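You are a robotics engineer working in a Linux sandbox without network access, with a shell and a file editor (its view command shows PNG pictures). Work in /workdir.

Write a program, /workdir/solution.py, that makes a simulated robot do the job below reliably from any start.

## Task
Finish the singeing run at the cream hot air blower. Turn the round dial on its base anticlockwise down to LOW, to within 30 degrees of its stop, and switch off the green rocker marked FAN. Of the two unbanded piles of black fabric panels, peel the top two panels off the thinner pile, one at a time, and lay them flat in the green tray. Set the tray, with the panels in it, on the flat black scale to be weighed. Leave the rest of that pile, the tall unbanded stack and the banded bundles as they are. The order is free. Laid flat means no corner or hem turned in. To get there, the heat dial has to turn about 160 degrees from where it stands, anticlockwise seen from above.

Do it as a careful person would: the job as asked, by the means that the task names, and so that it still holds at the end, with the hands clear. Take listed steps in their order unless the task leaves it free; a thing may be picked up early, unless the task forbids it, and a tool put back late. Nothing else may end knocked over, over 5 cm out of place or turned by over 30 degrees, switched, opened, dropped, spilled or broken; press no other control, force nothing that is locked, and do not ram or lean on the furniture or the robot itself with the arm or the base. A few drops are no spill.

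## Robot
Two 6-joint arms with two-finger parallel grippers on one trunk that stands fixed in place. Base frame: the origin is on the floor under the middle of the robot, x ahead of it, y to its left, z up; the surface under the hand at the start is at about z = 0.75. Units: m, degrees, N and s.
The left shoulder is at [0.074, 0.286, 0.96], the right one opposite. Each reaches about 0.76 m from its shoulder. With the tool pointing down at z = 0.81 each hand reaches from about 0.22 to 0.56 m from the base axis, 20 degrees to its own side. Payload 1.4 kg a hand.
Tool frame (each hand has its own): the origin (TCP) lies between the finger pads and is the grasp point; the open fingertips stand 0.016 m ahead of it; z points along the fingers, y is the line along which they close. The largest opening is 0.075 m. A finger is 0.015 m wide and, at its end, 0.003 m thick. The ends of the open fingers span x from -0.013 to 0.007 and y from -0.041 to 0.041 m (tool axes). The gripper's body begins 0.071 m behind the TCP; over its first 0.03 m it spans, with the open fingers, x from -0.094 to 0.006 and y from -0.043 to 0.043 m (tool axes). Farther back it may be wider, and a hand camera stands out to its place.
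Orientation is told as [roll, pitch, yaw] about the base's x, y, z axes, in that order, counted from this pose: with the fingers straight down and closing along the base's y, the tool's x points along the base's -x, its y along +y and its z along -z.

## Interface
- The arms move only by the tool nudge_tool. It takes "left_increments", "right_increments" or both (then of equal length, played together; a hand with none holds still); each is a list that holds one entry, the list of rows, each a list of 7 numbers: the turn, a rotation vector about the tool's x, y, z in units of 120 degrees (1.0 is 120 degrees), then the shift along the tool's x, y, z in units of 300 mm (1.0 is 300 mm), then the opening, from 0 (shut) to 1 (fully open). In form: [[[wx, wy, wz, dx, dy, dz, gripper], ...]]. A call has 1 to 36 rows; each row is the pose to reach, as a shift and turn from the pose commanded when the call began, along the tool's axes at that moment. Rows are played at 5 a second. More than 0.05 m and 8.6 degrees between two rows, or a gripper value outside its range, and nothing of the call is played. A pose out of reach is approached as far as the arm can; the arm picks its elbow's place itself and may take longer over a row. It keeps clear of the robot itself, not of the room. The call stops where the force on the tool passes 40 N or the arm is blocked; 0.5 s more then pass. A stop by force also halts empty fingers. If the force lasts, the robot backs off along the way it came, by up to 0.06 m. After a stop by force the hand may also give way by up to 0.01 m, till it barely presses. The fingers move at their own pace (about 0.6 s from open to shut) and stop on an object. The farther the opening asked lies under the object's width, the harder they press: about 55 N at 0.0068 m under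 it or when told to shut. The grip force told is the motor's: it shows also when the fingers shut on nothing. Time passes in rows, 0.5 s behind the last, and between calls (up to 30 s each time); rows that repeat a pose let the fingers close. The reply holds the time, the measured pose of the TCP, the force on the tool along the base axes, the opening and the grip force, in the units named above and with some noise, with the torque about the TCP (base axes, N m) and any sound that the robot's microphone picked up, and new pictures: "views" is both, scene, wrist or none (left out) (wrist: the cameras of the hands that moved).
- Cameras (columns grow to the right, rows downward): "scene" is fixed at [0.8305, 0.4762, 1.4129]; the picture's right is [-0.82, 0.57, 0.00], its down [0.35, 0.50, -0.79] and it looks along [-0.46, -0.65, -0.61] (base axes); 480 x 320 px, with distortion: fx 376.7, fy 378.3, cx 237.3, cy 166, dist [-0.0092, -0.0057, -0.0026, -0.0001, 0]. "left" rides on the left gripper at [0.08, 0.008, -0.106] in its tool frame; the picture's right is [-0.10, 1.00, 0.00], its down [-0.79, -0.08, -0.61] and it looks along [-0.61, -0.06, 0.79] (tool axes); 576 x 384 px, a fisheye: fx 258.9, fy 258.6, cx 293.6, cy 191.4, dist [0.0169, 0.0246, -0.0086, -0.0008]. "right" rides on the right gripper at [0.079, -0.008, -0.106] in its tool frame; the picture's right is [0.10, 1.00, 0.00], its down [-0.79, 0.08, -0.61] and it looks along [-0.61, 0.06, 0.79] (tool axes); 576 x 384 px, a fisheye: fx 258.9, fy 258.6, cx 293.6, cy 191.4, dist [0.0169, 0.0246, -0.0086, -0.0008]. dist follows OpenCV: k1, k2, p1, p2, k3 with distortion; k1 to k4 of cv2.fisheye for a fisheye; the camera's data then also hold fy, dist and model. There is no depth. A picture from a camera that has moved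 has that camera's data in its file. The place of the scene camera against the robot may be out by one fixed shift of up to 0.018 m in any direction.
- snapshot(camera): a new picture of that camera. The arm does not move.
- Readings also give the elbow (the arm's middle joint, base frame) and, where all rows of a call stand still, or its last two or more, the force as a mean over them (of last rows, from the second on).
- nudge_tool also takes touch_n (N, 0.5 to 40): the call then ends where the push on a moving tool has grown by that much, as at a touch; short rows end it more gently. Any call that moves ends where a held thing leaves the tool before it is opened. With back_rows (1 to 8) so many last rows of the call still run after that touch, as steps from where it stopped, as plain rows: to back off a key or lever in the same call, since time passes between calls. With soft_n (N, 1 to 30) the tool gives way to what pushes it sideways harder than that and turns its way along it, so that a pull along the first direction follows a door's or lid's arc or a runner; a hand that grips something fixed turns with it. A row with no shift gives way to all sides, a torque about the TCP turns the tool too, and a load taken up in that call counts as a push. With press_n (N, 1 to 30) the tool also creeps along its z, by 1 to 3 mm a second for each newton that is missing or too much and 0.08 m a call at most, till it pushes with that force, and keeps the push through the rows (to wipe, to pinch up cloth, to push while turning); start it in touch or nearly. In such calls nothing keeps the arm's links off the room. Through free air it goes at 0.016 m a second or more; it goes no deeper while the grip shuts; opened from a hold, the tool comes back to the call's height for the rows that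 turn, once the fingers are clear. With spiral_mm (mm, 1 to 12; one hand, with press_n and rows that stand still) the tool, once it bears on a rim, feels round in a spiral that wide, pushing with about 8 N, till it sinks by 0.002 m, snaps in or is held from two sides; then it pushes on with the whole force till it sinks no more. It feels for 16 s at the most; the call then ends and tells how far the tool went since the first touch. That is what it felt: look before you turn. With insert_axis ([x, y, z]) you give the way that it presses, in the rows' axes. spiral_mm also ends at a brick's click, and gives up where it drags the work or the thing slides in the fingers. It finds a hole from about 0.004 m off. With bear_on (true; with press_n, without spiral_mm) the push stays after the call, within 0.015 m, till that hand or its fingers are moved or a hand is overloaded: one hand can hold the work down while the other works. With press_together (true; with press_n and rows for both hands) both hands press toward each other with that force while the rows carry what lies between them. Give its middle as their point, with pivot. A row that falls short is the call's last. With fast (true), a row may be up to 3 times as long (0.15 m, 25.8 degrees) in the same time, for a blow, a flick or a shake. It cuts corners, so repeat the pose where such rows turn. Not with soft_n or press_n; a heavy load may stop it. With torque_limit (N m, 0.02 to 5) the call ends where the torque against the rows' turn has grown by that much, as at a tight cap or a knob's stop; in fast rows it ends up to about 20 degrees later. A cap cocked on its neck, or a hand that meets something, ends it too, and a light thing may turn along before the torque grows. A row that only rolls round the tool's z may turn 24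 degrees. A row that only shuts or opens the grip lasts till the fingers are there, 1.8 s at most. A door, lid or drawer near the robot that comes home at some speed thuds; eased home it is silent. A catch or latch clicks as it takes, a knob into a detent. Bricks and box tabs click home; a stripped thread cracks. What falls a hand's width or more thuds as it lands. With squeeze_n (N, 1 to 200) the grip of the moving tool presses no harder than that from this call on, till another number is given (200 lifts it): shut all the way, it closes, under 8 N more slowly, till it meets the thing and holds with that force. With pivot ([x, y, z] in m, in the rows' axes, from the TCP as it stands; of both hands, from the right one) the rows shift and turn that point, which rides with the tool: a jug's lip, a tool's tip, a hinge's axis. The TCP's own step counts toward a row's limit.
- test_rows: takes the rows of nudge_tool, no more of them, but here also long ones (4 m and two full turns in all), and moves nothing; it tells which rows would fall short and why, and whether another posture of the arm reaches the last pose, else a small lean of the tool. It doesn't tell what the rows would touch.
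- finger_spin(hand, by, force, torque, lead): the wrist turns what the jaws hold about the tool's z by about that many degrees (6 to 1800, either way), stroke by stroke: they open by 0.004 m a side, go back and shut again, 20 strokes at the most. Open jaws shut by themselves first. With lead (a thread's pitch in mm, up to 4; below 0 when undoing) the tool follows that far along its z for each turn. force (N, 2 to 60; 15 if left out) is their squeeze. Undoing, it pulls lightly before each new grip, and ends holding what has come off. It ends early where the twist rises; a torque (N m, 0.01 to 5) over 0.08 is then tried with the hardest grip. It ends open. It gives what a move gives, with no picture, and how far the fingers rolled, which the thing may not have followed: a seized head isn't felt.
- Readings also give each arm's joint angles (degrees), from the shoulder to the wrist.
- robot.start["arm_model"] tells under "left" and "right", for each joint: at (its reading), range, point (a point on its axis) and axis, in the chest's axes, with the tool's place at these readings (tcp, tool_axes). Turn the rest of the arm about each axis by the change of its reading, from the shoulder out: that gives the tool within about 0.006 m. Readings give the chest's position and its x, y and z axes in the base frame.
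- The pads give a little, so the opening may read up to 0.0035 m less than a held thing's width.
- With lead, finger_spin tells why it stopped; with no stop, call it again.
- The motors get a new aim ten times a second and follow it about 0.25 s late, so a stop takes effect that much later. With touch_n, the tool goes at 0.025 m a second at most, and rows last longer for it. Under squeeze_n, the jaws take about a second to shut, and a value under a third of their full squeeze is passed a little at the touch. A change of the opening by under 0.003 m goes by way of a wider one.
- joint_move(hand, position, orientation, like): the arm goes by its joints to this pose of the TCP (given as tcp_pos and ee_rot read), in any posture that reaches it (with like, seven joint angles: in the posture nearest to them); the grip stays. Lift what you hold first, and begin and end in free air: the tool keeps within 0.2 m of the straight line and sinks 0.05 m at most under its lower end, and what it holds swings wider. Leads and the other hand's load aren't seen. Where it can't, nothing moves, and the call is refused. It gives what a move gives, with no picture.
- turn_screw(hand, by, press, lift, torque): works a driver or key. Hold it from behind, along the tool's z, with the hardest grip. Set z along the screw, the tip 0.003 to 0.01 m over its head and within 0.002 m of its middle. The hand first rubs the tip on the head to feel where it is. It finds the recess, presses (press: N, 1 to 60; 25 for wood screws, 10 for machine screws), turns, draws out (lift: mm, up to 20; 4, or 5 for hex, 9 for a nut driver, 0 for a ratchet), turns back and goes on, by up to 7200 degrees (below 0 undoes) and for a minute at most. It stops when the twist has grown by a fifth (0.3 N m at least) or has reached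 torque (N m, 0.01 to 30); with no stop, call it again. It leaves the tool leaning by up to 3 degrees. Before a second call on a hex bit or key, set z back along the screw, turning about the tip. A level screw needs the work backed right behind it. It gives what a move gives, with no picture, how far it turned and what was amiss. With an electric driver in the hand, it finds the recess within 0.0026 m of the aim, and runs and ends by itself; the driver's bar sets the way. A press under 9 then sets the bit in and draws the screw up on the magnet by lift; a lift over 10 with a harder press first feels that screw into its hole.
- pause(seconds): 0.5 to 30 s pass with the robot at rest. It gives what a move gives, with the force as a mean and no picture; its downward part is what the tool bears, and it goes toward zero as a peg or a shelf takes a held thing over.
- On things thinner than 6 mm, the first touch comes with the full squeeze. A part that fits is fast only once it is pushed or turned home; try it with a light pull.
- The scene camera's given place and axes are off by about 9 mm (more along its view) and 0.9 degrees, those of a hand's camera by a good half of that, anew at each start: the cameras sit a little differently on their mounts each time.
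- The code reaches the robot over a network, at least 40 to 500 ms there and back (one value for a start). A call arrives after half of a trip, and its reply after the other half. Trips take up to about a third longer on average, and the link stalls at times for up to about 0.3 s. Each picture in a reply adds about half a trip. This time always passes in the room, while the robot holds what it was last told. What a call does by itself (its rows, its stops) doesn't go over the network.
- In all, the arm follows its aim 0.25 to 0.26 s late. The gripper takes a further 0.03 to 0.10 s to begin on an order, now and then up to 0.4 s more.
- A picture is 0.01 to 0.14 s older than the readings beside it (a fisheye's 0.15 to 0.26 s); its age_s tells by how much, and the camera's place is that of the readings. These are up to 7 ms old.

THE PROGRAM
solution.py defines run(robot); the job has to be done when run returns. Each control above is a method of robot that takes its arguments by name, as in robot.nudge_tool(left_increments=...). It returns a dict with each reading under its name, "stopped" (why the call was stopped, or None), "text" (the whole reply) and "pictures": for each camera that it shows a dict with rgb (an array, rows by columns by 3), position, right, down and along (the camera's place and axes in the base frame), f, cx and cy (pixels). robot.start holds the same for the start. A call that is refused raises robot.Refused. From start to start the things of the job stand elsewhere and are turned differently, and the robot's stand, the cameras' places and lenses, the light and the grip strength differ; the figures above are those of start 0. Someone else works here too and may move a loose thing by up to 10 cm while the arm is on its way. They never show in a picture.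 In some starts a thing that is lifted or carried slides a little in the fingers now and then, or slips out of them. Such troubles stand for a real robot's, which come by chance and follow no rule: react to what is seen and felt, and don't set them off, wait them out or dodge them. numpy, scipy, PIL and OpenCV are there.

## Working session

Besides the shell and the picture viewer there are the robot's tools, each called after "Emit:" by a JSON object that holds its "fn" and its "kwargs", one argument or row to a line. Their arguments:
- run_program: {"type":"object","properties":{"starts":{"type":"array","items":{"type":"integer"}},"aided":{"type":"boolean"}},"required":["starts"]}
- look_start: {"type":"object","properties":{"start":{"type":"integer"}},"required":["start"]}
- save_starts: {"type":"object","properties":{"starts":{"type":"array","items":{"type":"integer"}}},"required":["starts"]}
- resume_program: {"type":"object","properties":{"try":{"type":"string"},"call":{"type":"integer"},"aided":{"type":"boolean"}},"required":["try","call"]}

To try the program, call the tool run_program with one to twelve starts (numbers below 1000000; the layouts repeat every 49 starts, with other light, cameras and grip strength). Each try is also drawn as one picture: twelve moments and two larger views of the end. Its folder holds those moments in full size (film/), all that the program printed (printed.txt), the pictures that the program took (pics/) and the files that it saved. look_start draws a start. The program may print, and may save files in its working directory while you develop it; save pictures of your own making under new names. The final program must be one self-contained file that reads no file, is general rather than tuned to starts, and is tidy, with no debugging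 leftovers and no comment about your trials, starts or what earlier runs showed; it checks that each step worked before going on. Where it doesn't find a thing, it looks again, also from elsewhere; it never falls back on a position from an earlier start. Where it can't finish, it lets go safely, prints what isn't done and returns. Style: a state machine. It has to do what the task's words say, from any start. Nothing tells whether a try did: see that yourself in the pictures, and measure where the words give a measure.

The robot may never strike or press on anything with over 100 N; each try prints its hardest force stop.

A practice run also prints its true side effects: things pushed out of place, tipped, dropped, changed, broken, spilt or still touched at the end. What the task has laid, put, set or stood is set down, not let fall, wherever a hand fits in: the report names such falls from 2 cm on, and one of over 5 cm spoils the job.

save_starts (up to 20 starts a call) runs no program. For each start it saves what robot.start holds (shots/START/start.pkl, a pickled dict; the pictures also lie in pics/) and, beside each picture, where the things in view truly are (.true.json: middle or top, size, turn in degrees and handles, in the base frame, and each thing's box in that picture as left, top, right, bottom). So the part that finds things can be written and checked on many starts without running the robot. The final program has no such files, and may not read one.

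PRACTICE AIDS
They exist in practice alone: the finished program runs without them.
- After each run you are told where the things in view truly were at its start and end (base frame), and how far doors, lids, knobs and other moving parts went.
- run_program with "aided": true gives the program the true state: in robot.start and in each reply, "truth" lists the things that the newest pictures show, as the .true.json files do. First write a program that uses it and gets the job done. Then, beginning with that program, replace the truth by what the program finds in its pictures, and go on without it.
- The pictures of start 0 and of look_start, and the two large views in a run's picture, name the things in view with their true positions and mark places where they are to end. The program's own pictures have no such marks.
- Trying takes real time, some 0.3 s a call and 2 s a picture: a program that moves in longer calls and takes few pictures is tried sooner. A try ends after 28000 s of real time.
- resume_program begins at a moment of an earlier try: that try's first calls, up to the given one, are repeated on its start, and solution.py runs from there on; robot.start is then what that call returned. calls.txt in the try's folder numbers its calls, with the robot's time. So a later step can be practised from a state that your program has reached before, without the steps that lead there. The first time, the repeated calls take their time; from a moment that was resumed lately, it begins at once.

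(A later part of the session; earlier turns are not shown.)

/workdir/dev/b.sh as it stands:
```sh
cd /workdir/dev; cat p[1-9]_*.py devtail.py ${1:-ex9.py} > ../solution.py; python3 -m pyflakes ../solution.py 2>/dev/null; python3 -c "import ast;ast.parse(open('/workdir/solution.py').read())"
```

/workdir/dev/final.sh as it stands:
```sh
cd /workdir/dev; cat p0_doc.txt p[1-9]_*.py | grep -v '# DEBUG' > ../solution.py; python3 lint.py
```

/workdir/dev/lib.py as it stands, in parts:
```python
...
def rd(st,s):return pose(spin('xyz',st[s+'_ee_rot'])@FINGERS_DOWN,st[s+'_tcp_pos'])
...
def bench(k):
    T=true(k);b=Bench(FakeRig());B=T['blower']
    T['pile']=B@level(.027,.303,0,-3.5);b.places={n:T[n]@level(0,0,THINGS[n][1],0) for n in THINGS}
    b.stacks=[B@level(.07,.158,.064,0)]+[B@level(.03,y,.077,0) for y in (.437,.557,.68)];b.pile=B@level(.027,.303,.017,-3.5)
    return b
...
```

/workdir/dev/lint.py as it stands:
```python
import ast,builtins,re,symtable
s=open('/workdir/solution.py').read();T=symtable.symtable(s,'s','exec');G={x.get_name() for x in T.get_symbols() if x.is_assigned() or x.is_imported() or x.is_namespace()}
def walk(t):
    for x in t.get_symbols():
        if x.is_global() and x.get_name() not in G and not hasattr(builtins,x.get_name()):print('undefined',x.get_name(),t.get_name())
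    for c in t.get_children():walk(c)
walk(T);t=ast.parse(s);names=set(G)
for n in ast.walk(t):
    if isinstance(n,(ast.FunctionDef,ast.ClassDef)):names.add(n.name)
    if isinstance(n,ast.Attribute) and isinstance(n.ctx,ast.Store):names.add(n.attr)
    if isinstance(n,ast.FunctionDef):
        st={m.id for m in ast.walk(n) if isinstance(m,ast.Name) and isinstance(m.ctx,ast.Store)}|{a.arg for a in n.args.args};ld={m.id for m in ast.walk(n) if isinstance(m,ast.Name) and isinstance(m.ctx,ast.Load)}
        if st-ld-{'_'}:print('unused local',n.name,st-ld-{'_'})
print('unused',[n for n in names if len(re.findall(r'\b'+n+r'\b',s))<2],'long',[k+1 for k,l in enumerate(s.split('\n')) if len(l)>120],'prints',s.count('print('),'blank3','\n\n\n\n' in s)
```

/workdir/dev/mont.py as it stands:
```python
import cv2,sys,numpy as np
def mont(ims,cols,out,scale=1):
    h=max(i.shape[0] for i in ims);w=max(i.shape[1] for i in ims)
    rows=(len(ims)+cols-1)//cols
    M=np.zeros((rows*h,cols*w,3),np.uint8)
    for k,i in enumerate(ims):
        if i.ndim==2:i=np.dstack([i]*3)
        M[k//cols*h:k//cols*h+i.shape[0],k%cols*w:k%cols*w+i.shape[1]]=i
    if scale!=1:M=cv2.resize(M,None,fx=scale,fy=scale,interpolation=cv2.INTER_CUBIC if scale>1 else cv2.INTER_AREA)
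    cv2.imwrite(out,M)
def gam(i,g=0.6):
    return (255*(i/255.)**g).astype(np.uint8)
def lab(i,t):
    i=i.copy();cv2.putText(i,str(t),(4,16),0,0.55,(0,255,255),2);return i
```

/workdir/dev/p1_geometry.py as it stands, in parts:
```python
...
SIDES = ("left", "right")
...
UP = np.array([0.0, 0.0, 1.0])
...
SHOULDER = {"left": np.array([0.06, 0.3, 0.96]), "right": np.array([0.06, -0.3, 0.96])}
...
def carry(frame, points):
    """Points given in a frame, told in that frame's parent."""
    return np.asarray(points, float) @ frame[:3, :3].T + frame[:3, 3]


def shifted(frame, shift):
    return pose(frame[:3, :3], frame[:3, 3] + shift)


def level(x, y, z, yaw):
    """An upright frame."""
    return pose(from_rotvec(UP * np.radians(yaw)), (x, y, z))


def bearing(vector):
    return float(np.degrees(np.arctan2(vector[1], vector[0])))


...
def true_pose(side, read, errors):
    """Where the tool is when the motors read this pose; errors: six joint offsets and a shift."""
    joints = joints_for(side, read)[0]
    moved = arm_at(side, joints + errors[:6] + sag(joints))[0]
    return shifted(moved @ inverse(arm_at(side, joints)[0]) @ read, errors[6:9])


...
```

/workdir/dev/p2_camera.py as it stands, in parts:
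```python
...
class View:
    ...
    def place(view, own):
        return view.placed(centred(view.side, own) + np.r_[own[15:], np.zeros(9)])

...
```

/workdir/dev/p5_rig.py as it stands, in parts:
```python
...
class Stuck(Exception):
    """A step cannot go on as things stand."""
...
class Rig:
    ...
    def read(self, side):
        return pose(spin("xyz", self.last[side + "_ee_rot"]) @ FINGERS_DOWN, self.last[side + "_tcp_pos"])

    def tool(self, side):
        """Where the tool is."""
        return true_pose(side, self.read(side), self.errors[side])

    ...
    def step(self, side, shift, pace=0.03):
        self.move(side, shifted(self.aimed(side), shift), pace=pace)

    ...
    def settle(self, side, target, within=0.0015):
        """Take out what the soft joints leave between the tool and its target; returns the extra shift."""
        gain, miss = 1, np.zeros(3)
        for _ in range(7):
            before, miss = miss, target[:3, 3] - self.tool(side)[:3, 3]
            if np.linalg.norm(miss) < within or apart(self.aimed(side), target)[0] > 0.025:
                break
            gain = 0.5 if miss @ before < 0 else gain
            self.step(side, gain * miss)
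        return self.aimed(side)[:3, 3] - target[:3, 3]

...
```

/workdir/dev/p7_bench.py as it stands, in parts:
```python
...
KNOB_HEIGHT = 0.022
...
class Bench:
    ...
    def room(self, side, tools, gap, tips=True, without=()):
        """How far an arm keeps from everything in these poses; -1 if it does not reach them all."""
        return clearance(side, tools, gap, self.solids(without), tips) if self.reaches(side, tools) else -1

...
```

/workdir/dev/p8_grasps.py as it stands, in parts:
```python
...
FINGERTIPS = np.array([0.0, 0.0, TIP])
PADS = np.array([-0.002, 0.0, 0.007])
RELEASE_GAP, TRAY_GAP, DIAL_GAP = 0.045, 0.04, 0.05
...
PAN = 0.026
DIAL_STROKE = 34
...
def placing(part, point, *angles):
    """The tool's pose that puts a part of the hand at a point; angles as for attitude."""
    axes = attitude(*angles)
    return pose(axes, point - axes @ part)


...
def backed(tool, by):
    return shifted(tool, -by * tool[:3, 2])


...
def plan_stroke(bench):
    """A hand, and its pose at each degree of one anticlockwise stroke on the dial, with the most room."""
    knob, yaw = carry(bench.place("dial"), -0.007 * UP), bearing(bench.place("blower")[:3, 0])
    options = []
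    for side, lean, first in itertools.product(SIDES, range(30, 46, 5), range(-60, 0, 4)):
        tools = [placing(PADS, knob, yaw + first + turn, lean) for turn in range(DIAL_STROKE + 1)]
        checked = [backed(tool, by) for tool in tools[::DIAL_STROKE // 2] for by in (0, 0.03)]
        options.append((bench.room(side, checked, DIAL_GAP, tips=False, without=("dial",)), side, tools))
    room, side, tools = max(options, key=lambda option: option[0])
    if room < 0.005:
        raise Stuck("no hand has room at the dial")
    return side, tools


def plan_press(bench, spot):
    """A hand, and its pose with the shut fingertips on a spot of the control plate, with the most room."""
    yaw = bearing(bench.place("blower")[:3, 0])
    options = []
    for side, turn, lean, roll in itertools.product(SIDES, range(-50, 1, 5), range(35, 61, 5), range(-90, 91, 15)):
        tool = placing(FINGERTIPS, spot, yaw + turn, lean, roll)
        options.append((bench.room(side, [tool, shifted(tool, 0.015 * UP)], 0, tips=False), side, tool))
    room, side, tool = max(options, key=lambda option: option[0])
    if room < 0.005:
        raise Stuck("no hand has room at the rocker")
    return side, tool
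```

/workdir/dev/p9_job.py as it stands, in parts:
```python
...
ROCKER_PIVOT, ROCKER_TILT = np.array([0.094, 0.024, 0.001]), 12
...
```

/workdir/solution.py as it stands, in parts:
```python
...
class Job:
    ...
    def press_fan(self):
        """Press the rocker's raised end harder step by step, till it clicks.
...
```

```bash
cd /workdir/dev; python3 calls.py 039_start1023 l 163 177 d; cat mock.py | head -50; cat lib.py | head -20
```

```text
163 288s n12 [ 555.4 -124.4  805.2] l44 s0.2 [ 7 -6 -2] g49.7/0 60.0 12.0  
164 289s n1 [ 559.1 -125.7  815.7] l44 s0.3 [-5  3 -1] g49.7/0 60.0 12.0  
165 290s n3 [ 574.3 -142.5  805.3] l45 s0.4 [-11   9   0] g49.7/0 60.0 12.0  
166 291s n1 [ 568.6 -142.6  788.3] l44 s0.1 [ 7 -5 -1] g49.7/0 60.0 12.0  
167 292s n1 [ 568.6 -142.4  788.5] l44 s0.0 [ 1  0 -1] g49.7/0 60.0 12.0  
168 293s n1 [ 570.1 -143.5  793.9] l45 s0.2 [-1  1 -1] g49.7/0 60.0 12.0  
169 296s n3 [ 570.1 -145.   799.2] l45 s-0.0 [0 0 0] g29.7/16 60.0 12.0  
170 298s n7 [ 572.  -143.1  799.3] l45 s-0.0 [1 1 0] g29.7/16 27.9 12.0  
171 299s n1 [ 572.9 -144.6  802.3] l45 s-0.2 [-5  6  0] g49.6/0 27.8 12.0  
172 301s n6 [ 573.4 -148.2  809.8] l46 s0.6 [-14  10   1] g49.6/0 27.8 12.0  
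173 302s n1 [ 569.1 -144.3  788.2] l45 s0.1 [ 3 -2  0] g49.6/0 27.8 12.0 stopped in row 1 (left hand): the force on the tool passed i 
174 304s n1 [ 568.8 -144.4  787.8] l45 s0.1 [-2  2  0] g49.6/0 27.8 12.0  
175 304s n1 [ 568.8 -144.4  787.9] l45 s0.1 [-3  2  0] g49.6/0 27.8 12.0  
176 306s n2 [ 554.  -125.3  798.6] l44 s-0.3 [10 -6 -2] g49.6/0 27.8 12.0  
from lib import *
import lib,io,contextlib
L0=pickle.load(open('/workdir/runs/016_start32/log.pkl','rb'));ST=L0[0][2];del L0
class Mock:
    class Refused(Exception):pass
    def __init__(s):
        s.T={d:perch(d,*SWEEP[-1]) for d in SIDES};s.g={d:.075 for d in SIDES};s.start=s.reply();s.rows=0;s.calls=0;s.pics=0;s.job=None;s.low=(1,'');s.arms=(1,'')
    def reply(s):
        r=dict(stopped=None,text='')
        for d in SIDES:r.update({d+'_tcp_pos':s.T[d][:3,3],d+'_ee_rot':Rotation.from_matrix(s.T[d][:3,:3]@FINGERS_DOWN.T).as_euler('xyz',True),d+'_finger_gap':s.g[d],d+'_force':[0,0,0]})
        return r
    def nudge_tool(s,**kw):
        s.calls+=1
        for d in SIDES:
            if d+'_increments' not in kw:continue
            rows=kw[d+'_increments'][0];T0=P=s.T[d];assert 1<=len(rows)<=36;s.rows+=len(rows)+2.5
            O=arm_balls(OTHER[d],s.T[OTHER[d]],.075)
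            for w in rows:
                w=np.array(w);T=T0@pose(from_rotvec(np.radians(w[:3]*120)),w[3:6]*.3);a=apart(P,T);assert a[0]<.05 and a[1]<8.6,a;P=T
                q,st=joints_for(d,T)
                if st>.512 or abs(q[3])>np.radians(86) or abs(q[5])>np.radians(119):print('LIMIT',s.state,d,round(st,3),np.degrees(q).round(),file=sys.stderr)
                A=arm_balls(d,T,.075);s.arms=min(s.arms,((np.linalg.norm(A[:,None,:3]-O[:,:3],axis=2)-A[:,3:]-O[:,3]).min().round(3),s.state))
            s.T[d]=T;s.g[d]=max(w[6]*.075,{'turn_dial':.029,'press_fan':0}.get(s.state,.003))
        return s.reply()
def sim(k,mod=None,err=None):
    r=Mock();j=Job(r);b=j.bench;B=bench(k)
    if mod:mod(B)
    if err is not None:
        for d in SIDES:j.rig.errors[d][3]=np.radians(err);j.rig.errors[d][6:9]=-(true_pose(d,perch(d,0,.33,.81,0,0),j.rig.errors[d])-perch(d,0,.33,.81,0,0))[:3,3]
    def look(d):r.pics+=1
    j.rig.look=look;b.survey=lambda:0;b.take_stock=lambda:(b.places.update(B.places),b.stacks.extend(B.stacks))
    b.track=lambda *a,**k:True;b.has_moved=lambda *a,**k:False;lib.sinking=lambda *a:0
    lib.panels_in_tray=lambda v,f:([f]*j.laid,0)
    def ref(v,d,f,*a,**k):
        if d is ROCKER:return Found(1-(f[2,0]>0)*(.5-bool(j.visits['press_fan'])),f)
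        return Found(1,f)
    lib.pointer_bearing=lambda *a:105 if j.visits['turn_dial'] else -60;lib.refine=ref;seq=[]
    for n in STATES:
        def w(n=n,f=getattr(j,n)):
            r.state=n;t=time.time()
            try:return f()
            finally:seq.append((time.time()-t,n))
        setattr(j,n,w)
    o=io.StringIO();t=time.time()
    with contextlib.redirect_stdout(o):j.run()
    print(k,f'{r.rows/5:.0f}s {r.calls}c {r.pics}p cpu{time.time()-t:.0f} arms {r.arms[0]} {r.arms[1]} slow {max(seq)[0]:.0f} {max(seq)[1]}',*sorted(set(l for l in o.getvalue().split('\n') if l[:3] in('Tro','Not'))),flush=True)
if __name__=='__main__':
    for k in eval(sys.argv[1]):sim(k,err=float(sys.argv[2]) if len(sys.argv)>2 else None)
import glob,pickle,sys,time,os,json
for _f in sorted(glob.glob('/workdir/dev/p[0-9]_*.py')):exec(compile(open(_f).read(),_f,'exec'))
from mont import mont,gam,lab
np.set_printoptions(precision=3,suppress=True,linewidth=200)
def rd(st,s):return pose(spin('xyz',st[s+'_ee_rot'])@FINGERS_DOWN,st[s+'_tcp_pos'])
def oldviews(run,idx=None):
    L=[e for e in pickle.load(open(f'/workdir/runs/{run}/log.pkl','rb')) if e['cam']!='scene']
    if idx is not None:L=[L[i] for i in idx]
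    C={s:np.zeros(15) for s in SIDES}
    V=[View(e['reply']['pictures'][e['cam']],e['cam'],rd(e['state'],e['cam']),C[e['cam']]) for e in L]
    for v,e in zip(V,L):v.truth=e['reply'].get('truth')
    return V,C
def calviews(run):
    V,C=oldviews(run);cams,c=pickle.load(open(f'/workdir/dev/cal_{run}.pkl','rb'))
    for v,T in zip(V,cams):v.camera=T
    return V,c
def mosaic(V,x0,x1,y0,y1,z,res,pw=4):
    xs=np.arange(x1,x0,-res);ys=np.arange(y1,y0,-res)
    G=np.stack(np.broadcast_arrays(xs[:,None],ys[None],z),-1);S=0;W=1e-9
    for v in V:
```

```bash
cd /workdir/dev; cat > t41.py <<'EOF'
from lib import *
def lever(side,tool): return np.linalg.norm((tool[:3,3]-SHOULDER[side])[:2])
seen={}
for k in range(49):
    b=bench(k); pl=b.places['blower']
    key=tuple(np.round(np.r_[pl[:2,3],bearing(pl[:3,0])],2))
    if key in seen: seen[key].append(k); continue
    seen[key]=[k]
    if k!=30: b.places['tray']=b.places['scale']@level(PAN,0,.07,90)
    b.places['dial']=pl@level(0,0,KNOB_HEIGHT,0)
    knob,yaw=carry(b.place('dial'),-0.007*UP),bearing(pl[:3,0]);out=[]
    for side in SIDES:
        o=[]
        for lean,first in itertools.product(range(30,46,5),range(-60,0,4)):
            tools=[placing(PADS,knob,yaw+first+t,lean) for t in (0,17,34)]
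            o.append((b.room(side,[backed(t,by) for t in tools for by in (0,.03)],DIAL_GAP,tips=False,without=('dial',)),lean,first,lever(side,tools[0])))
        r=max(o);out.append(f"{side[0]} {r[0]*1000:.1f} l{r[1]} f{r[2]} L{r[3]:.2f}")
    spot=carry(pl,ROCKER_PIVOT+(-0.0075,0,0.007))
    for side in SIDES:
        o=[]
        for turn,lean,roll in itertools.product(range(-50,1,5),range(35,61,5),range(-90,91,15)):
            t=placing(FINGERTIPS,spot,yaw+turn,lean,roll)
            o.append((b.room(side,[t,shifted(t,.015*UP)],0,tips=False),turn,lean,roll,lever(side,t)))
        r=max(o);out.append(f"{side[0]} {r[0]*1000:.1f} t{r[1]} l{r[2]} r{r[3]} L{r[4]:.2f}")
    print(k,' | '.join(out),flush=True)
print(list(seen.values()))
EOF
python3 t41.py
```

```text
0 l -1000.0 l45 f-4 L0.81 | r 21.3 l45 f-44 L0.55 | l -1000.0 t0 l60 r90 L0.85 | r 20.2 t-25 l50 r75 L0.63
1 l -1000.0 l45 f-4 L0.77 | r 21.3 l45 f-44 L0.56 | l -1000.0 t0 l60 r90 L0.81 | r 20.2 t-25 l50 r75 L0.64
2 l -1000.0 l45 f-4 L0.77 | r 21.3 l45 f-44 L0.50 | l -1000.0 t0 l60 r90 L0.81 | r 20.2 t-25 l50 r75 L0.58
4 l -1000.0 l45 f-4 L0.74 | r 21.3 l45 f-44 L0.51 | l -1000.0 t0 l60 r90 L0.78 | r 20.2 t-25 l50 r75 L0.59
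6 l -1000.0 l45 f-4 L0.67 | r 24.3 l45 f-52 L0.53 | l 15.8 t-35 l55 r75 L0.71 | r 20.2 t-25 l50 r75 L0.61
13 l -1000.0 l45 f-4 L0.70 | r 23.1 l45 f-48 L0.52 | l -1000.0 t0 l60 r90 L0.74 | r 20.2 t-25 l50 r75 L0.60
15 l -1000.0 l45 f-4 L0.90 | r 21.1 l45 f-48 L0.36 | l -1000.0 t0 l60 r90 L0.96 | r 20.2 t-25 l50 r75 L0.44
22 l -1000.0 l45 f-4 L0.74 | r 22.2 l45 f-48 L0.57 | l -1000.0 t0 l60 r90 L0.78 | r 20.2 t-25 l50 r75 L0.65
30 l 13.9 l30 f-52 L0.54 | r -1000.0 l45 f-4 L0.78 | l 24.4 t-30 l45 r75 L0.58 | r -1000.0 t0 l60 r90 L0.86
[[0, 32], [1, 5, 19, 27, 28, 39, 42], [2, 3, 11, 14, 20, 26, 34, 40], [4, 7, 9, 10, 12, 18, 21, 23, 25, 35, 36, 37, 41, 44, 45, 48], [6, 8, 17, 43], [13, 16, 29, 31, 33, 38, 46, 47], [15], [22, 24], [30]]
```

```bash
cd /workdir/dev; cat > t42.py <<'EOF'
from lib import *
for d in sorted(sum([glob.glob('/workdir/runs/'+a+'*') for a in sys.argv[1:]],[])):
    L=pickle.load(open(d+'/log.pkl','rb'));E=pickle.load(open(d+'/errors.pkl','rb'));M=pickle.load(open(d+'/marks.pkl','rb'))+[(len(L),'')]
    for (a,n),(b,_) in zip(M,M[1:]):
        if n!='turn_dial':continue
        z=[];zg=[];F=[]
        for name,kw,r in L[a:b]:
            for s in SIDES:
                if s+'_increments' in kw:
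                    h=carry(true_pose(s,rd(r,s),E[s]),FINGERTIPS)[2]*1000
                    if h<815:
                        z.append(h);side=s;F.append(np.linalg.norm(r[s+'_force']))
                        if r[s+'_finger_gap']<.035:zg.append(h)
        print(d.split('/')[-1],side,b-a,'calls; tips min %.0f'%min(z),'gripped %.0f..%.0f'%(min(zg),max(zg)),'Fmax %.0f'%max(F))
EOF
python3 t42.py 035 039; grep -n "def plan_stroke" -A28 p8_grasps.py | head -5; grep -n "settle" p*.py
```

```text
035_start196 right 41 calls; tips min 786 gripped 792..793 Fmax 11
035_start197 right 29 calls; tips min 789 gripped 790..794 Fmax 11
035_start211 right 28 calls; tips min 794 gripped 794..797 Fmax 7
035_start212 right 30 calls; tips min 788 gripped 788..792 Fmax 10
035_start213 right 34 calls; tips min 789 gripped 790..794 Fmax 13
035_start215 right 32 calls; tips min 789 gripped 790..793 Fmax 12
035_start216 right 36 calls; tips min 795 gripped 795..800 Fmax 10
035_start217 right 30 calls; tips min 789 gripped 790..795 Fmax 9
035_start223 right 33 calls; tips min 788 gripped 789..794 Fmax 11
035_start224 right 39 calls; tips min 787 gripped 790..793 Fmax 12
035_start228 right 35 calls; tips min 789 gripped 791..794 Fmax 12
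035_start235 right 32 calls; tips min 790 gripped 790..795 Fmax 13
039_start1023 left 14 calls; tips min 788 gripped 799..799 Fmax 17
039_start1023 left 40 calls; tips min 788 gripped 788..793 Fmax 17
147:def plan_stroke(bench):
148-    """A hand, and its pose at each degree of one anticlockwise stroke on the dial, with the most room."""
149-    knob, yaw = carry(bench.place("dial"), -0.007 * UP), bearing(bench.place("blower")[:3, 0])
150-    options = []
151-    for side, lean, first in itertools.product(SIDES, range(30, 46, 5), range(-60, 0, 4)):
p5_rig.py:94:    def settle(self, side, target, within=0.0015):
p9_job.py:137:            touch = shifted(tool, rig.settle(side, near, 0.002) * [1, 1, 0])
p9_job.py:200:        extra = rig.settle(side, tools[-2], 0.003)
p9_job.py:239:        rig.settle(side, grasp, 0.003)
p9_job.py:262:                extra = rig.settle(side, rim @ self.haul.hold, 0.005)
p9_job.py:299:        extra = rig.settle(side, backed(tools[0], 0.03))
p9_job.py:305:                extra = rig.settle(side, tools[0])
p9_job.py:336:            rig.settle(side, near)
```

```bash
cd /workdir/dev; python3 - <<'EOF'
s=open('p8_grasps.py').read()
a=s.index('def plan_stroke(bench):')
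tail=s[s.index('    return side, tool\n',s.index('def plan_press'))+len('    return side, tool\n'):]
new='''def nearest_hand(point, options, room, what):
    """The nearest hand that has room for one of the options, and its option with the most room."""
    for side in sorted(SIDES, key=lambda side: np.linalg.norm(point - SHOULDER[side])):
        best = max(options, key=functools.partial(room, side))
        if room(side, best) > 0.005:
            return side, best
    raise Stuck(f"no hand has room at the {what}")


def plan_stroke(bench):
    """A hand, and its pose at each degree of one anticlockwise stroke on the dial."""
    def room(side, tools):
        checked = [backed(tool, by) for tool in tools[::DIAL_STROKE // 2] for by in (0, 0.03)]
        return bench.room(side, checked, DIAL_GAP, tips=False, without=("dial",))

    knob, yaw = carry(bench.place("dial"), -0.005 * UP), bearing(bench.place("blower")[:3, 0])
    strokes = [[placing(PADS, knob, yaw + first + turn, lean) for turn in range(DIAL_STROKE + 1)]
               for lean, first in itertools.product(range(30, 46, 5), range(-60, 0, 4))]
    return nearest_hand(knob, strokes, room, "dial")


def plan_press(bench, spot):
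    """A hand, and its pose with the shut fingertips on a spot of the control plate."""
    def room(side, tool):
        return bench.room(side, [tool, shifted(tool, 0.015 * UP)], 0, tips=False)

    yaw = bearing(bench.place("blower")[:3, 0])
    tools = [placing(FINGERTIPS, spot, yaw + turn, lean, roll)
             for turn, lean, roll in itertools.product(range(-50, 1, 5), range(35, 61, 5), range(-90, 91, 15))]
    return nearest_hand(spot, tools, room, "rocker")
'''
print(repr(tail)); print(s[a:])
open('p8_grasps.py','w').write(s[:a]+new+tail)
s=open('p5_rig.py').read()
assert s.count("self.step(side, gain * miss)")==1
open('p5_rig.py','w').write(s.replace("self.step(side, gain * miss)","self.step(side, gain * miss, pace=0.006)"))
EOF
nproc; (for k in "[0,1]" "[2,6]" "[13,15]" "[22,30,43]"; do python3 mock.py $k & done; wait); bash b.sh
```

```text
''
def plan_stroke(bench):
    """A hand, and its pose at each degree of one anticlockwise stroke on the dial, with the most room."""
    knob, yaw = carry(bench.place("dial"), -0.007 * UP), bearing(bench.place("blower")[:3, 0])
    options = []
    for side, lean, first in itertools.product(SIDES, range(30, 46, 5), range(-60, 0, 4)):
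        tools = [placing(PADS, knob, yaw + first + turn, lean) for turn in range(DIAL_STROKE + 1)]
        checked = [backed(tool, by) for tool in tools[::DIAL_STROKE // 2] for by in (0, 0.03)]
        options.append((bench.room(side, checked, DIAL_GAP, tips=False, without=("dial",)), side, tools))
    room, side, tools = max(options, key=lambda option: option[0])
    if room < 0.005:
        raise Stuck("no hand has room at the dial")
    return side, tools


def plan_press(bench, spot):
    """A hand, and its pose with the shut fingertips on a spot of the control plate, with the most room."""
    yaw = bearing(bench.place("blower")[:3, 0])
    options = []
    for side, turn, lean, roll in itertools.product(SIDES, range(-50, 1, 5), range(35, 61, 5), range(-90, 91, 15)):
        tool = placing(FINGERTIPS, spot, yaw + turn, lean, roll)
        options.append((bench.room(side, [tool, shifted(tool, 0.015 * UP)], 0, tips=False), side, tool))
    room, side, tool = max(options, key=lambda option: option[0])
    if room < 0.005:
        raise Stuck("no hand has room at the rocker")
    return side, tool

2
22 168s 85c 21p cpu7 arms 0.238 check_panels slow 2 peel
13 178s 87c 22p cpu7 arms 0.162 check_panels slow 2 peel
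0 217s 93c 24p cpu8 arms 0.094 lay slow 2 peel
2 201s 91c 22p cpu8 arms 0.114 take_tray slow 2 peel
15 159s 83c 20p cpu7 arms 0.323 check_tray slow 2 press_fan
30 164s 76c 19p cpu7 arms 0.336 check_panels slow 2 press_fan Not done: setting the tray on the scale. Trouble in take_tray: there is no room for the tray over the scale
6 174s 88c 23p cpu6 arms 0.2 take_tray slow 1 peel
1 206s 91c 22p cpu7 arms 0.203 take_tray slow 2 peel
43 168s 85c 21p cpu3 arms 0.192 check_panels slow 1 peel
```

Emit:
{"fn": "run_program", "kwargs": {
  "starts": [1023,300,302,311,309,294],
  "aided": true
}}

```text
start 1023: the program ran to its end; ended at 443 s after 243 calls; force stops 0; side effects: none; picture: runs/040_start1023/film.png
truly, at the start (base frame, m): heat dial middle [0.568, -0.14, 0.797], turned to 60.0 degrees (shut -110.0, open 110.0); black quarter panel middle [0.599, 0.152, 0.767], its own corners [[0.519, 0.205, 0.767], [0.507, 0.122, 0.767], [0.678, 0.101, 0.767], [0.659, 0.166, 0.767]], 100% lying open; done tray top [0.367, 0.048, 0.754], turned -88.0 degrees; black quarter panel middle [0.602, 0.151, 0.765], its own corners [[0.518, 0.196, 0.765], [0.514, 0.112, 0.765], [0.687, 0.108, 0.765], [0.661, 0.171, 0.765]], 100% lying open; green tray middle [0.367, 0.048, 0.785], turned -88.0 degrees; kitchen scale pan top [0.388, 0.3, 0.768], turned -90.0 degrees; fan switch middle [0.662, -0.116, 0.788], turned to 12.0 degrees (shut -12.0, open 12.0); kitchen scale tare button middle [0.284, 0.245, 0.769], slid to -0.0 (shut 0.0, open 0.002); kitchen scale middle [0.37, 0.3, 0.759], turned -90.0 degrees; bag of panels middle [0.406, -0.679, 0.785]; black quarter panel middle [0.6, 0.15, 0.762], its own corners [[0.517, 0.198, 0.762], [0.51,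 0.114, 0.762], [0.683, 0.104, 0.762], [0.659, 0.168, 0.762]], 100% lying open; rubber band middle [0.512, -0.607, 0.751]; black quarter panel middle [0.6, 0.15, 0.758], its own corners [[0.518, 0.199, 0.758], [0.51, 0.115, 0.758], [0.683, 0.103, 0.758], [0.66, 0.168, 0.758]], 100% lying open; black quarter panel middle [0.602, 0.151, 0.756], its own corners [[0.521, 0.201, 0.756], [0.511, 0.118, 0.756], [0.684, 0.102, 0.756], [0.662, 0.167, 0.756]], 100% lying open; black quarter panel middle [0.602, 0.15, 0.755], its own corners [[0.52, 0.199, 0.754], [0.512, 0.116, 0.755], [0.684, 0.103, 0.754], [0.662, 0.167, 0.755]], 100% lying open; black quarter panel middle [0.6, 0.15, 0.751], its own corners [[0.519, 0.2, 0.751], [0.509, 0.117, 0.751], [0.682, 0.101, 0.751], [0.66, 0.165, 0.751]], 100% lying open
truly, at the end (base frame, m): heat dial middle [0.568, -0.14, 0.797], turned to -101.6 degrees (shut -110.0, open 110.0); black quarter panel middle [0.404, 0.302, 0.774], its own corners [[0.437, 0.391, 0.773], [0.354, 0.384, 0.774], [0.373, 0.214, 0.773], [0.432, 0.247, 0.773]], 100% lying open; done tray top [0.398, 0.304, 0.772], turned -90.0 degrees; black quarter panel middle [0.411, 0.304, 0.776], its own corners [[0.428, 0.394, 0.777], [0.349, 0.378, 0.776], [0.393, 0.212, 0.775], [0.447, 0.255, 0.775]], 100% lying open; green tray middle [0.398, 0.304, 0.803], turned -90.0 degrees; kitchen scale pan top [0.388, 0.3, 0.768], turned -90.0 degrees; fan switch middle [0.661, -0.116, 0.788], turned to -12.0 degrees (shut -12.0, open 12.0)
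truly, parts that move: heat dial turns from -110 (shut) to 110 (open) degrees: 60 at the start, -101.6 to 60 on the way, -101.6 at the end; fan switch turns from -12 (shut) to 12 (open) degrees: 12 at the start, -12 to 12 on the way, -12 at the end; kitchen scale tare button slides from 0 (shut) to 2 (open) mm: -0 at the start, -0 to -0 on the way, -0 at the end; blower head turns from -12 (shut) to 20 (open) degrees: 0.1 at the start, 0.1 to 0.1 on the way, 0.1 at the end; heater switch turns from -12 (shut) to 12 (open) degrees: -12 at the start, -12 to -12 on the way, -12 at the end

start 300: the program ran to its end; ended at 349 s after 223 calls; force stops 0; side effects: none; picture: runs/040_start300/film.png
truly, at the start (base frame, m): heat dial middle [0.568, -0.14, 0.797], turned to 60.0 degrees (shut -110.0, open 110.0); black quarter panel middle [0.599, 0.152, 0.767], its own corners [[0.519, 0.205, 0.767], [0.507, 0.122, 0.767], [0.678, 0.101, 0.767], [0.659, 0.166, 0.767]], 100% lying open; done tray top [0.318, -0.033, 0.754], turned -92.0 degrees; black quarter panel middle [0.602, 0.151, 0.765], its own corners [[0.518, 0.196, 0.765], [0.514, 0.112, 0.765], [0.687, 0.108, 0.765], [0.661, 0.171, 0.765]], 100% lying open; green tray middle [0.318, -0.033, 0.785], turned -92.0 degrees; kitchen scale pan top [0.388, 0.3, 0.768], turned -90.0 degrees; fan switch middle [0.662, -0.116, 0.788], turned to 12.0 degrees (shut -12.0, open 12.0); kitchen scale tare button middle [0.284, 0.245, 0.769], slid to -0.0 (shut 0.0, open 0.002); kitchen scale middle [0.37, 0.3, 0.759], turned -90.0 degrees; bag of panels middle [0.406, -0.679, 0.785]; rubber band middle [0.512, -0.607, 0.751]; empty plastic bag middle [0.215, -0.6, 0.636], its own corners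 [[0.193, -0.538, 0.563], [0.194, -0.664, 0.563], [0.239, -0.666, 0.563], [0.244, -0.533, 0.564]], 24% lying open; black quarter panel middle [0.6, 0.15, 0.762], its own corners [[0.517, 0.198, 0.762], [0.51, 0.114, 0.762], [0.683, 0.104, 0.762], [0.659, 0.168, 0.762]], 100% lying open; black quarter panel middle [0.6, 0.15, 0.758], its own corners [[0.518, 0.199, 0.758], [0.51, 0.115, 0.758], [0.683, 0.103, 0.758], [0.66, 0.168, 0.758]], 100% lying open; black quarter panel middle [0.602, 0.15, 0.755], its own corners [[0.52, 0.199, 0.754], [0.512, 0.116, 0.755], [0.684, 0.103, 0.754], [0.662, 0.167, 0.755]], 100% lying open; black quarter panel middle [0.6, 0.15, 0.751], its own corners [[0.519, 0.2, 0.751], [0.509, 0.117, 0.751], [0.682, 0.101, 0.751], [0.66, 0.165, 0.751]], 100% lying open
truly, at the end (base frame, m): heat dial middle [0.568, -0.14, 0.797], turned to -98.5 degrees (shut -110.0, open 110.0); black quarter panel middle [0.399, 0.292, 0.774], its own corners [[0.437, 0.378, 0.774], [0.353, 0.377, 0.773], [0.363, 0.205, 0.773], [0.424, 0.236, 0.773]], 100% lying open; done tray top [0.392, 0.297, 0.772], turned -90.0 degrees; black quarter panel middle [0.407, 0.288, 0.776], its own corners [[0.432, 0.378, 0.777], [0.35, 0.365, 0.774], [0.385, 0.197, 0.775], [0.44, 0.237, 0.775]], 100% lying open; green tray middle [0.392, 0.297, 0.803], turned -90.0 degrees; kitchen scale pan top [0.388, 0.3, 0.768], turned -90.0 degrees; fan switch middle [0.661, -0.116, 0.788], turned to -11.8 degrees (shut -12.0, open 12.0)
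truly, parts that move: heat dial turns from -110 (shut) to 110 (open) degrees: 60 at the start, -98.5 to 60 on the way, -98.5 at the end; fan switch turns from -12 (shut) to 12 (open) degrees: 12 at the start, -11.8 to 12 on the way, -11.8 at the end; kitchen scale tare button slides from 0 (shut) to 2 (open) mm: -0 at the start, -0 to -0 on the way, -0 at the end; blower head turns from -12 (shut) to 20 (open) degrees: 0.1 at the start, 0.1 to 0.1 on the way, 0.1 at the end; heater switch turns from -12 (shut) to 12 (open) degrees: -12 at the start, -12 to -12 on the way, -12 at the end

start 302: the program ran to its end; ended at 404 s after 205 calls; force stops 0; side effects: none; picture: runs/040_start302/film.png
truly, at the start (base frame, m): heat dial middle [0.568, -0.14, 0.797], turned to 60.0 degrees (shut -110.0, open 110.0); black quarter panel middle [0.599, 0.152, 0.767], its own corners [[0.519, 0.205, 0.767], [0.507, 0.122, 0.767], [0.678, 0.101, 0.767], [0.659, 0.166, 0.767]], 100% lying open; done tray top [0.363, 0.095, 0.754], turned -3.0 degrees; black quarter panel middle [0.602, 0.151, 0.765], its own corners [[0.518, 0.196, 0.765], [0.514, 0.112, 0.765], [0.687, 0.108, 0.765], [0.661, 0.171, 0.765]], 100% lying open; green tray middle [0.363, 0.095, 0.785], turned -3.0 degrees; kitchen scale pan top [0.388, 0.3, 0.768], turned -90.0 degrees; fan switch middle [0.662, -0.116, 0.788], turned to 12.0 degrees (shut -12.0, open 12.0); kitchen scale tare button middle [0.284, 0.245, 0.769], slid to -0.0 (shut 0.0, open 0.002); kitchen scale middle [0.37, 0.3, 0.759], turned -90.0 degrees; bag of panels middle [0.406, -0.679, 0.785]; rubber band middle [0.512, -0.607, 0.751]; banded black bundle middle [0.6, 0.297, 0.788], turned -90.0 degrees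; black quarter panel middle [0.602, 0.15, 0.76], its own corners [[0.521, 0.201, 0.76], [0.511, 0.118, 0.76], [0.683, 0.101, 0.76], [0.662, 0.165, 0.76]], 100% lying open; black quarter panel middle [0.602, 0.151, 0.756], its own corners [[0.521, 0.201, 0.756], [0.511, 0.118, 0.756], [0.684, 0.102, 0.756], [0.662, 0.167, 0.756]], 100% lying open; black quarter panel middle [0.6, 0.15, 0.751], its own corners [[0.519, 0.2, 0.751], [0.509, 0.117, 0.751], [0.682, 0.101, 0.751], [0.66, 0.165, 0.751]], 100% lying open; black quarter panel middle [0.604, 0.153, 0.753], its own corners [[0.52, 0.2, 0.753], [0.514, 0.116, 0.753], [0.687, 0.108, 0.753], [0.663, 0.171, 0.753]], 100% lying open
truly, at the end (base frame, m): heat dial middle [0.568, -0.14, 0.797], turned to -102.4 degrees (shut -110.0, open 110.0); black quarter panel middle [0.391, 0.29, 0.773], its own corners [[0.426, 0.378, 0.773], [0.343, 0.371, 0.773], [0.358, 0.202, 0.773], [0.417, 0.234, 0.773]], 100% lying open; done tray top [0.394, 0.297, 0.772], turned -90.0 degrees; black quarter panel middle [0.405, 0.29, 0.776], its own corners [[0.425, 0.381, 0.776], [0.343, 0.363, 0.775], [0.386, 0.198, 0.775], [0.44, 0.24, 0.774]], 100% lying open; green tray middle [0.394, 0.297, 0.803], turned -90.0 degrees; kitchen scale pan top [0.388, 0.3, 0.768], turned -90.0 degrees; fan switch middle [0.661, -0.116, 0.788], turned to -12.0 degrees (shut -12.0, open 12.0)
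truly, parts that move: heat dial turns from -110 (shut) to 110 (open) degrees: 60 at the start, -102.4 to 60 on the way, -102.4 at the end; fan switch turns from -12 (shut) to 12 (open) degrees: 12 at the start, -12 to 12 on the way, -12 at the end; kitchen scale tare button slides from 0 (shut) to 2 (open) mm: -0 at the start, -0 to -0 on the way, -0 at the end; blower head turns from -12 (shut) to 20 (open) degrees: 0.1 at the start, 0.1 to 0.1 on the way, 0.1 at the end; heater switch turns from -12 (shut) to 12 (open) degrees: -12 at the start, -12 to -12 on the way, -12 at the end

start 311: the program ran to its end; ended at 399 s after 221 calls; force stops 0; side effects: none; picture: runs/040_start311/film.png
truly, at the start (base frame, m): heat dial middle [0.568, -0.14, 0.797], turned to 60.0 degrees (shut -110.0, open 110.0); black quarter panel middle [0.599, 0.152, 0.767], its own corners [[0.519, 0.205, 0.767], [0.507, 0.122, 0.767], [0.678, 0.101, 0.767], [0.659, 0.166, 0.767]], 100% lying open; done tray top [0.354, -0.012, 0.754], turned 100.0 degrees; black quarter panel middle [0.602, 0.151, 0.765], its own corners [[0.518, 0.196, 0.765], [0.514, 0.112, 0.765], [0.687, 0.108, 0.765], [0.661, 0.171, 0.765]], 100% lying open; green tray middle [0.354, -0.012, 0.785], turned 100.0 degrees; kitchen scale pan top [0.388, 0.3, 0.768], turned -90.0 degrees; fan switch middle [0.662, -0.116, 0.788], turned to 12.0 degrees (shut -12.0, open 12.0); kitchen scale tare button middle [0.284, 0.245, 0.769], slid to -0.0 (shut 0.0, open 0.002); kitchen scale middle [0.37, 0.3, 0.759], turned -90.0 degrees; bag of panels middle [0.406, -0.679, 0.785]; rubber band middle [0.512, -0.607, 0.751]; black quarter panel middle [0.6, 0.15, 0.762], its own corners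 [[0.517, 0.198, 0.762], [0.51, 0.114, 0.762], [0.683, 0.104, 0.762], [0.659, 0.168, 0.762]], 100% lying open; black quarter panel middle [0.6, 0.15, 0.758], its own corners [[0.518, 0.199, 0.758], [0.51, 0.115, 0.758], [0.683, 0.103, 0.758], [0.66, 0.168, 0.758]], 100% lying open; black quarter panel middle [0.602, 0.151, 0.756], its own corners [[0.521, 0.201, 0.756], [0.511, 0.118, 0.756], [0.684, 0.102, 0.756], [0.662, 0.167, 0.756]], 100% lying open; black quarter panel middle [0.602, 0.15, 0.755], its own corners [[0.52, 0.199, 0.754], [0.512, 0.116, 0.755], [0.684, 0.103, 0.754], [0.662, 0.167, 0.755]], 100% lying open; black quarter panel middle [0.6, 0.15, 0.751], its own corners [[0.519, 0.2, 0.751], [0.509, 0.117, 0.751], [0.682, 0.101, 0.751], [0.66, 0.165, 0.751]], 100% lying open
truly, at the end (base frame, m): heat dial middle [0.568, -0.14, 0.797], turned to -98.2 degrees (shut -110.0, open 110.0); black quarter panel middle [0.399, 0.296, 0.773], its own corners [[0.431, 0.383, 0.773], [0.348, 0.377, 0.773], [0.368, 0.207, 0.773], [0.427, 0.241, 0.773]], 100% lying open; done tray top [0.396, 0.295, 0.772], turned 90.0 degrees; black quarter panel middle [0.396, 0.291, 0.776], its own corners [[0.423, 0.381, 0.776], [0.34, 0.368, 0.774], [0.372, 0.2, 0.775], [0.428, 0.239, 0.775]], 100% lying open; green tray middle [0.396, 0.295, 0.803], turned 90.0 degrees; kitchen scale pan top [0.388, 0.3, 0.768], turned -90.0 degrees; fan switch middle [0.661, -0.116, 0.788], turned to -12.0 degrees (shut -12.0, open 12.0)
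truly, parts that move: heat dial turns from -110 (shut) to 110 (open) degrees: 60 at the start, -98.2 to 60.4 on the way, -98.2 at the end; fan switch turns from -12 (shut) to 12 (open) degrees: 12 at the start, -12 to 12 on the way, -12 at the end; kitchen scale tare button slides from 0 (shut) to 2 (open) mm: -0 at the start, -0 to -0 on the way, -0 at the end; blower head turns from -12 (shut) to 20 (open) degrees: 0.1 at the start, 0.1 to 0.1 on the way, 0.1 at the end; heater switch turns from -12 (shut) to 12 (open) degrees: -12 at the start, -12 to -12 on the way, -12 at the end

start 309: the program ran to its end; ended at 370 s after 219 calls; force stops 0; side effects: none; picture: runs/040_start309/film.png
truly, at the start (base frame, m): heat dial middle [0.303, -0.571, 0.797], turned to 60.0 degrees (shut -110.0, open 110.0); black quarter panel middle [0.531, -0.386, 0.767], its own corners [[0.512, -0.293, 0.767], [0.445, -0.343, 0.767], [0.551, -0.479, 0.767], [0.583, -0.419, 0.767]], 100% lying open; done tray top [0.316, -0.279, 0.754], turned -26.0 degrees; black quarter panel middle [0.533, -0.39, 0.765], its own corners [[0.505, -0.298, 0.765], [0.443, -0.355, 0.765], [0.562, -0.48, 0.765], [0.588, -0.417, 0.765]], 100% lying open; green tray middle [0.316, -0.279, 0.785], turned -26.0 degrees; kitchen scale pan top [0.486, -0.133, 0.768], turned -135.0 degrees; fan switch middle [0.386, -0.621, 0.788], turned to 12.0 degrees (shut -12.0, open 12.0); kitchen scale tare button middle [0.374, -0.098, 0.769], slid to -0.0 (shut 0.0, open 0.002); black collar panel middle [0.469, -0.515, 0.814], its own corners [[0.45, -0.416, 0.813], [0.376, -0.474, 0.813], [0.466, -0.593, 0.814], [0.54, -0.533, 0.814]], 100% lying open; black collar panel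 middle [0.469, -0.514, 0.81], its own corners [[0.443, -0.417, 0.81], [0.374, -0.481, 0.81], [0.471, -0.593, 0.81], [0.542, -0.528, 0.81]], 100% lying open; black collar panel middle [0.468, -0.514, 0.799], its own corners [[0.448, -0.415, 0.799], [0.375, -0.474, 0.799], [0.466, -0.592, 0.799], [0.54, -0.532, 0.799]], 100% lying open; black collar panel middle [0.47, -0.515, 0.812], its own corners [[0.444, -0.418, 0.812], [0.375, -0.482, 0.812], [0.474, -0.593, 0.812], [0.543, -0.528, 0.812]], 100% lying open; black collar panel middle [0.47, -0.515, 0.808], its own corners [[0.451, -0.416, 0.808], [0.377, -0.475, 0.808], [0.468, -0.593, 0.808], [0.542, -0.533, 0.808]], 100% lying open; black collar panel middle [0.469, -0.516, 0.805], its own corners [[0.446, -0.418, 0.804], [0.375, -0.479, 0.804], [0.47, -0.594, 0.805], [0.542, -0.532, 0.805]], 100% lying open; black collar panel middle [0.469, -0.514, 0.797], its own corners [[0.444, -0.417, 0.797], [0.375, -0.48, 0.797], [0.472, -0.592, 0.797], [0.542, -0.528, 0.797]], 100% lying open; black collar panel middle [0.47, -0.515, 0.803], its own corners [[0.446, -0.418, 0.803], [0.376, -0.48, 0.803], [0.472, -0.593, 0.803], [0.543, -0.53, 0.803]], 100% lying open
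truly, at the end (base frame, m): heat dial middle [0.303, -0.571, 0.797], turned to -110.0 degrees (shut -110.0, open 110.0); black quarter panel middle [0.506, -0.144, 0.773], its own corners [[0.425, -0.194, 0.773], [0.496, -0.239, 0.773], [0.585, -0.093, 0.773], [0.518, -0.084, 0.773]], 100% lying open; done tray top [0.494, -0.139, 0.772], turned 45.0 degrees; black quarter panel middle [0.494, -0.133, 0.775], its own corners [[0.415, -0.178, 0.775], [0.482, -0.228, 0.775], [0.573, -0.084, 0.775], [0.506, -0.073, 0.774]], 100% lying open; green tray middle [0.494, -0.139, 0.803], turned 45.0 degrees; kitchen scale pan top [0.486, -0.133, 0.768], turned -135.0 degrees; fan switch middle [0.386, -0.62, 0.788], turned to -12.0 degrees (shut -12.0, open 12.0)
truly, parts that move: heat dial turns from -110 (shut) to 110 (open) degrees: 60 at the start, -110 to 60 on the way, -110 at the end; fan switch turns from -12 (shut) to 12 (open) degrees: 12 at the start, -12 to 12 on the way, -12 at the end; kitchen scale tare button slides from 0 (shut) to 2 (open) mm: -0 at the start, -0 to -0 on the way, -0 at the end; blower head turns from -12 (shut) to 20 (open) degrees: 0.1 at the start, 0.1 to 1.1 on the way, 1.1 at the end; heater switch turns from -12 (shut) to 12 (open) degrees: -12 at the start, -12 to -12 on the way, -12 at the end

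start 294: the program ran to its end; ended at 419 s after 253 calls; force stops 0; side effects: none; picture: runs/040_start294/film.png
truly, at the start (base frame, m): heat dial middle [0.618, -0.29, 0.797], turned to 60.0 degrees (shut -110.0, open 110.0); black quarter panel middle [0.649, 0.002, 0.767], its own corners [[0.569, 0.055, 0.767], [0.557, -0.028, 0.767], [0.728, -0.049, 0.767], [0.709, 0.016, 0.767]], 100% lying open; done tray top [0.4, -0.248, 0.754], turned -4.0 degrees; black quarter panel middle [0.652, 0.001, 0.765], its own corners [[0.568, 0.046, 0.765], [0.564, -0.038, 0.765], [0.737, -0.042, 0.765], [0.711, 0.021, 0.765]], 100% lying open; green tray middle [0.4, -0.248, 0.785], turned -4.0 degrees; kitchen scale pan top [0.438, 0.15, 0.768], turned -90.0 degrees; fan switch middle [0.712, -0.266, 0.788], turned to 12.0 degrees (shut -12.0, open 12.0); kitchen scale tare button middle [0.334, 0.095, 0.769], slid to -0.0 (shut 0.0, open 0.002); kitchen scale middle [0.42, 0.15, 0.759], turned -90.0 degrees; banded black bundle middle [0.65, 0.147, 0.788], turned -90.0 degrees
truly, at the end (base frame, m): heat dial middle [0.618, -0.29, 0.797], turned to -108.8 degrees (shut -110.0, open 110.0); black quarter panel middle [0.441, 0.157, 0.773], its own corners [[0.408, 0.067, 0.773], [0.492, 0.075, 0.773], [0.473, 0.246, 0.773], [0.414, 0.212, 0.773]], 100% lying open; done tray top [0.451, 0.152, 0.772], turned 90.0 degrees; black quarter panel middle [0.447, 0.163, 0.776], its own corners [[0.441, 0.069, 0.779], [0.519, 0.099, 0.773], [0.45, 0.257, 0.775], [0.404, 0.207, 0.775]], 100% lying open; green tray middle [0.451, 0.152, 0.803], turned 90.0 degrees; kitchen scale pan top [0.438, 0.15, 0.768], turned -90.0 degrees; fan switch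 middle [0.711, -0.266, 0.788], turned to -12.0 degrees (shut -12.0, open 12.0)
truly, parts that move: heat dial turns from -110 (shut) to 110 (open) degrees: 60 at the start, -108.8 to 60 on the way, -108.8 at the end; fan switch turns from -12 (shut) to 12 (open) degrees: 12 at the start, -12 to 12 on the way, -12 at the end; kitchen scale tare button slides from 0 (shut) to 2 (open) mm: -0 at the start, -0 to -0 on the way, -0 at the end; blower head turns from -12 (shut) to 20 (open) degrees: 0.1 at the start, 0.1 to 0.1 on the way, 0.1 at the end; heater switch turns from -12 (shut) to 12 (open) degrees: -12 at the start, -12 to -12 on the way, -12 at the end
```

```bash
cd /workdir/dev; python3 t42.py 040; python3 - <<'EOF'
import glob,re
for f in sorted(glob.glob('/workdir/runs/040_*/out.txt')):
    t=open(f).read()
    segs=re.findall(r'>> press_fan.*?-> \w+',t,re.S)
    print(f.split('/')[3],[len(re.findall(r'^\[',s,re.M)) for s in segs],['click' in s for s in segs],re.findall(r'\[w\d+.*?\]',t),re.findall(r'(?:Trouble|Not done).*',t),re.findall(r'\[dial.*?\]',t))
EOF
bash final.sh; cp ../solution.py old/final_b.py; diff old/final_a.py old/final_b.py | grep -c '^[<>]'; grep -nE "DEBUG|truth|pickle|open\(" ../solution.py; grep -n "print(" ../solution.py
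```

```text
040_start1023 right 29 calls; tips min 792 gripped 795..797 Fmax 13
040_start294 right 36 calls; tips min 792 gripped 793..795 Fmax 10
040_start300 right 36 calls; tips min 791 gripped 795..797 Fmax 10
040_start302 right 28 calls; tips min 790 gripped 791..795 Fmax 10
040_start309 right 30 calls; tips min 799 gripped 801..803 Fmax 7
040_start311 right 27 calls; tips min 792 gripped 792..796 Fmax 13
040_start1023 [10] [True] ['[w57 F6 g12.8]', '[w53 F3 g3.0]', '[w53 F7 g9.3]'] [] ['[dial 170]', '[dial 8]']
040_start294 [8] [True] ['[w54 F8 g11.4]', '[w57 F7 g9.5]'] [] ['[dial 171]', '[dial 1]']
040_start300 [3] [True] ['[w57 F5 g3.0]', '[w57 F5 g2.8]'] [] ['[dial 169]', '[dial 12]']
040_start302 [6] [True] ['[w57 F5 g3.3]', '[w57 F5 g3.3]'] [] ['[dial 170]', '[dial 8]']
040_start309 [9] [True] ['[w57 F5 g0.1]', '[w57 F6 g2.9]', '[w57 F5 g3.2]'] [] ['[dial 170]', '[dial -0]']
040_start311 [6] [True] ['[w57 F5 g3.2]', '[w57 F5 g3.0]'] [] ['[dial 169]', '[dial 12]']
unused [] long [] prints 4 blank3 False
45
1256:                print(f"Not done: {PARTS[state.part].undone}.")
1263:                print(f"Trouble in {name}: {fault}")
1279:                print(f"Not done: taking the {side} hand clear ({fault}).")
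1332:            print(f"Trouble with a pinch: {fault}")
```

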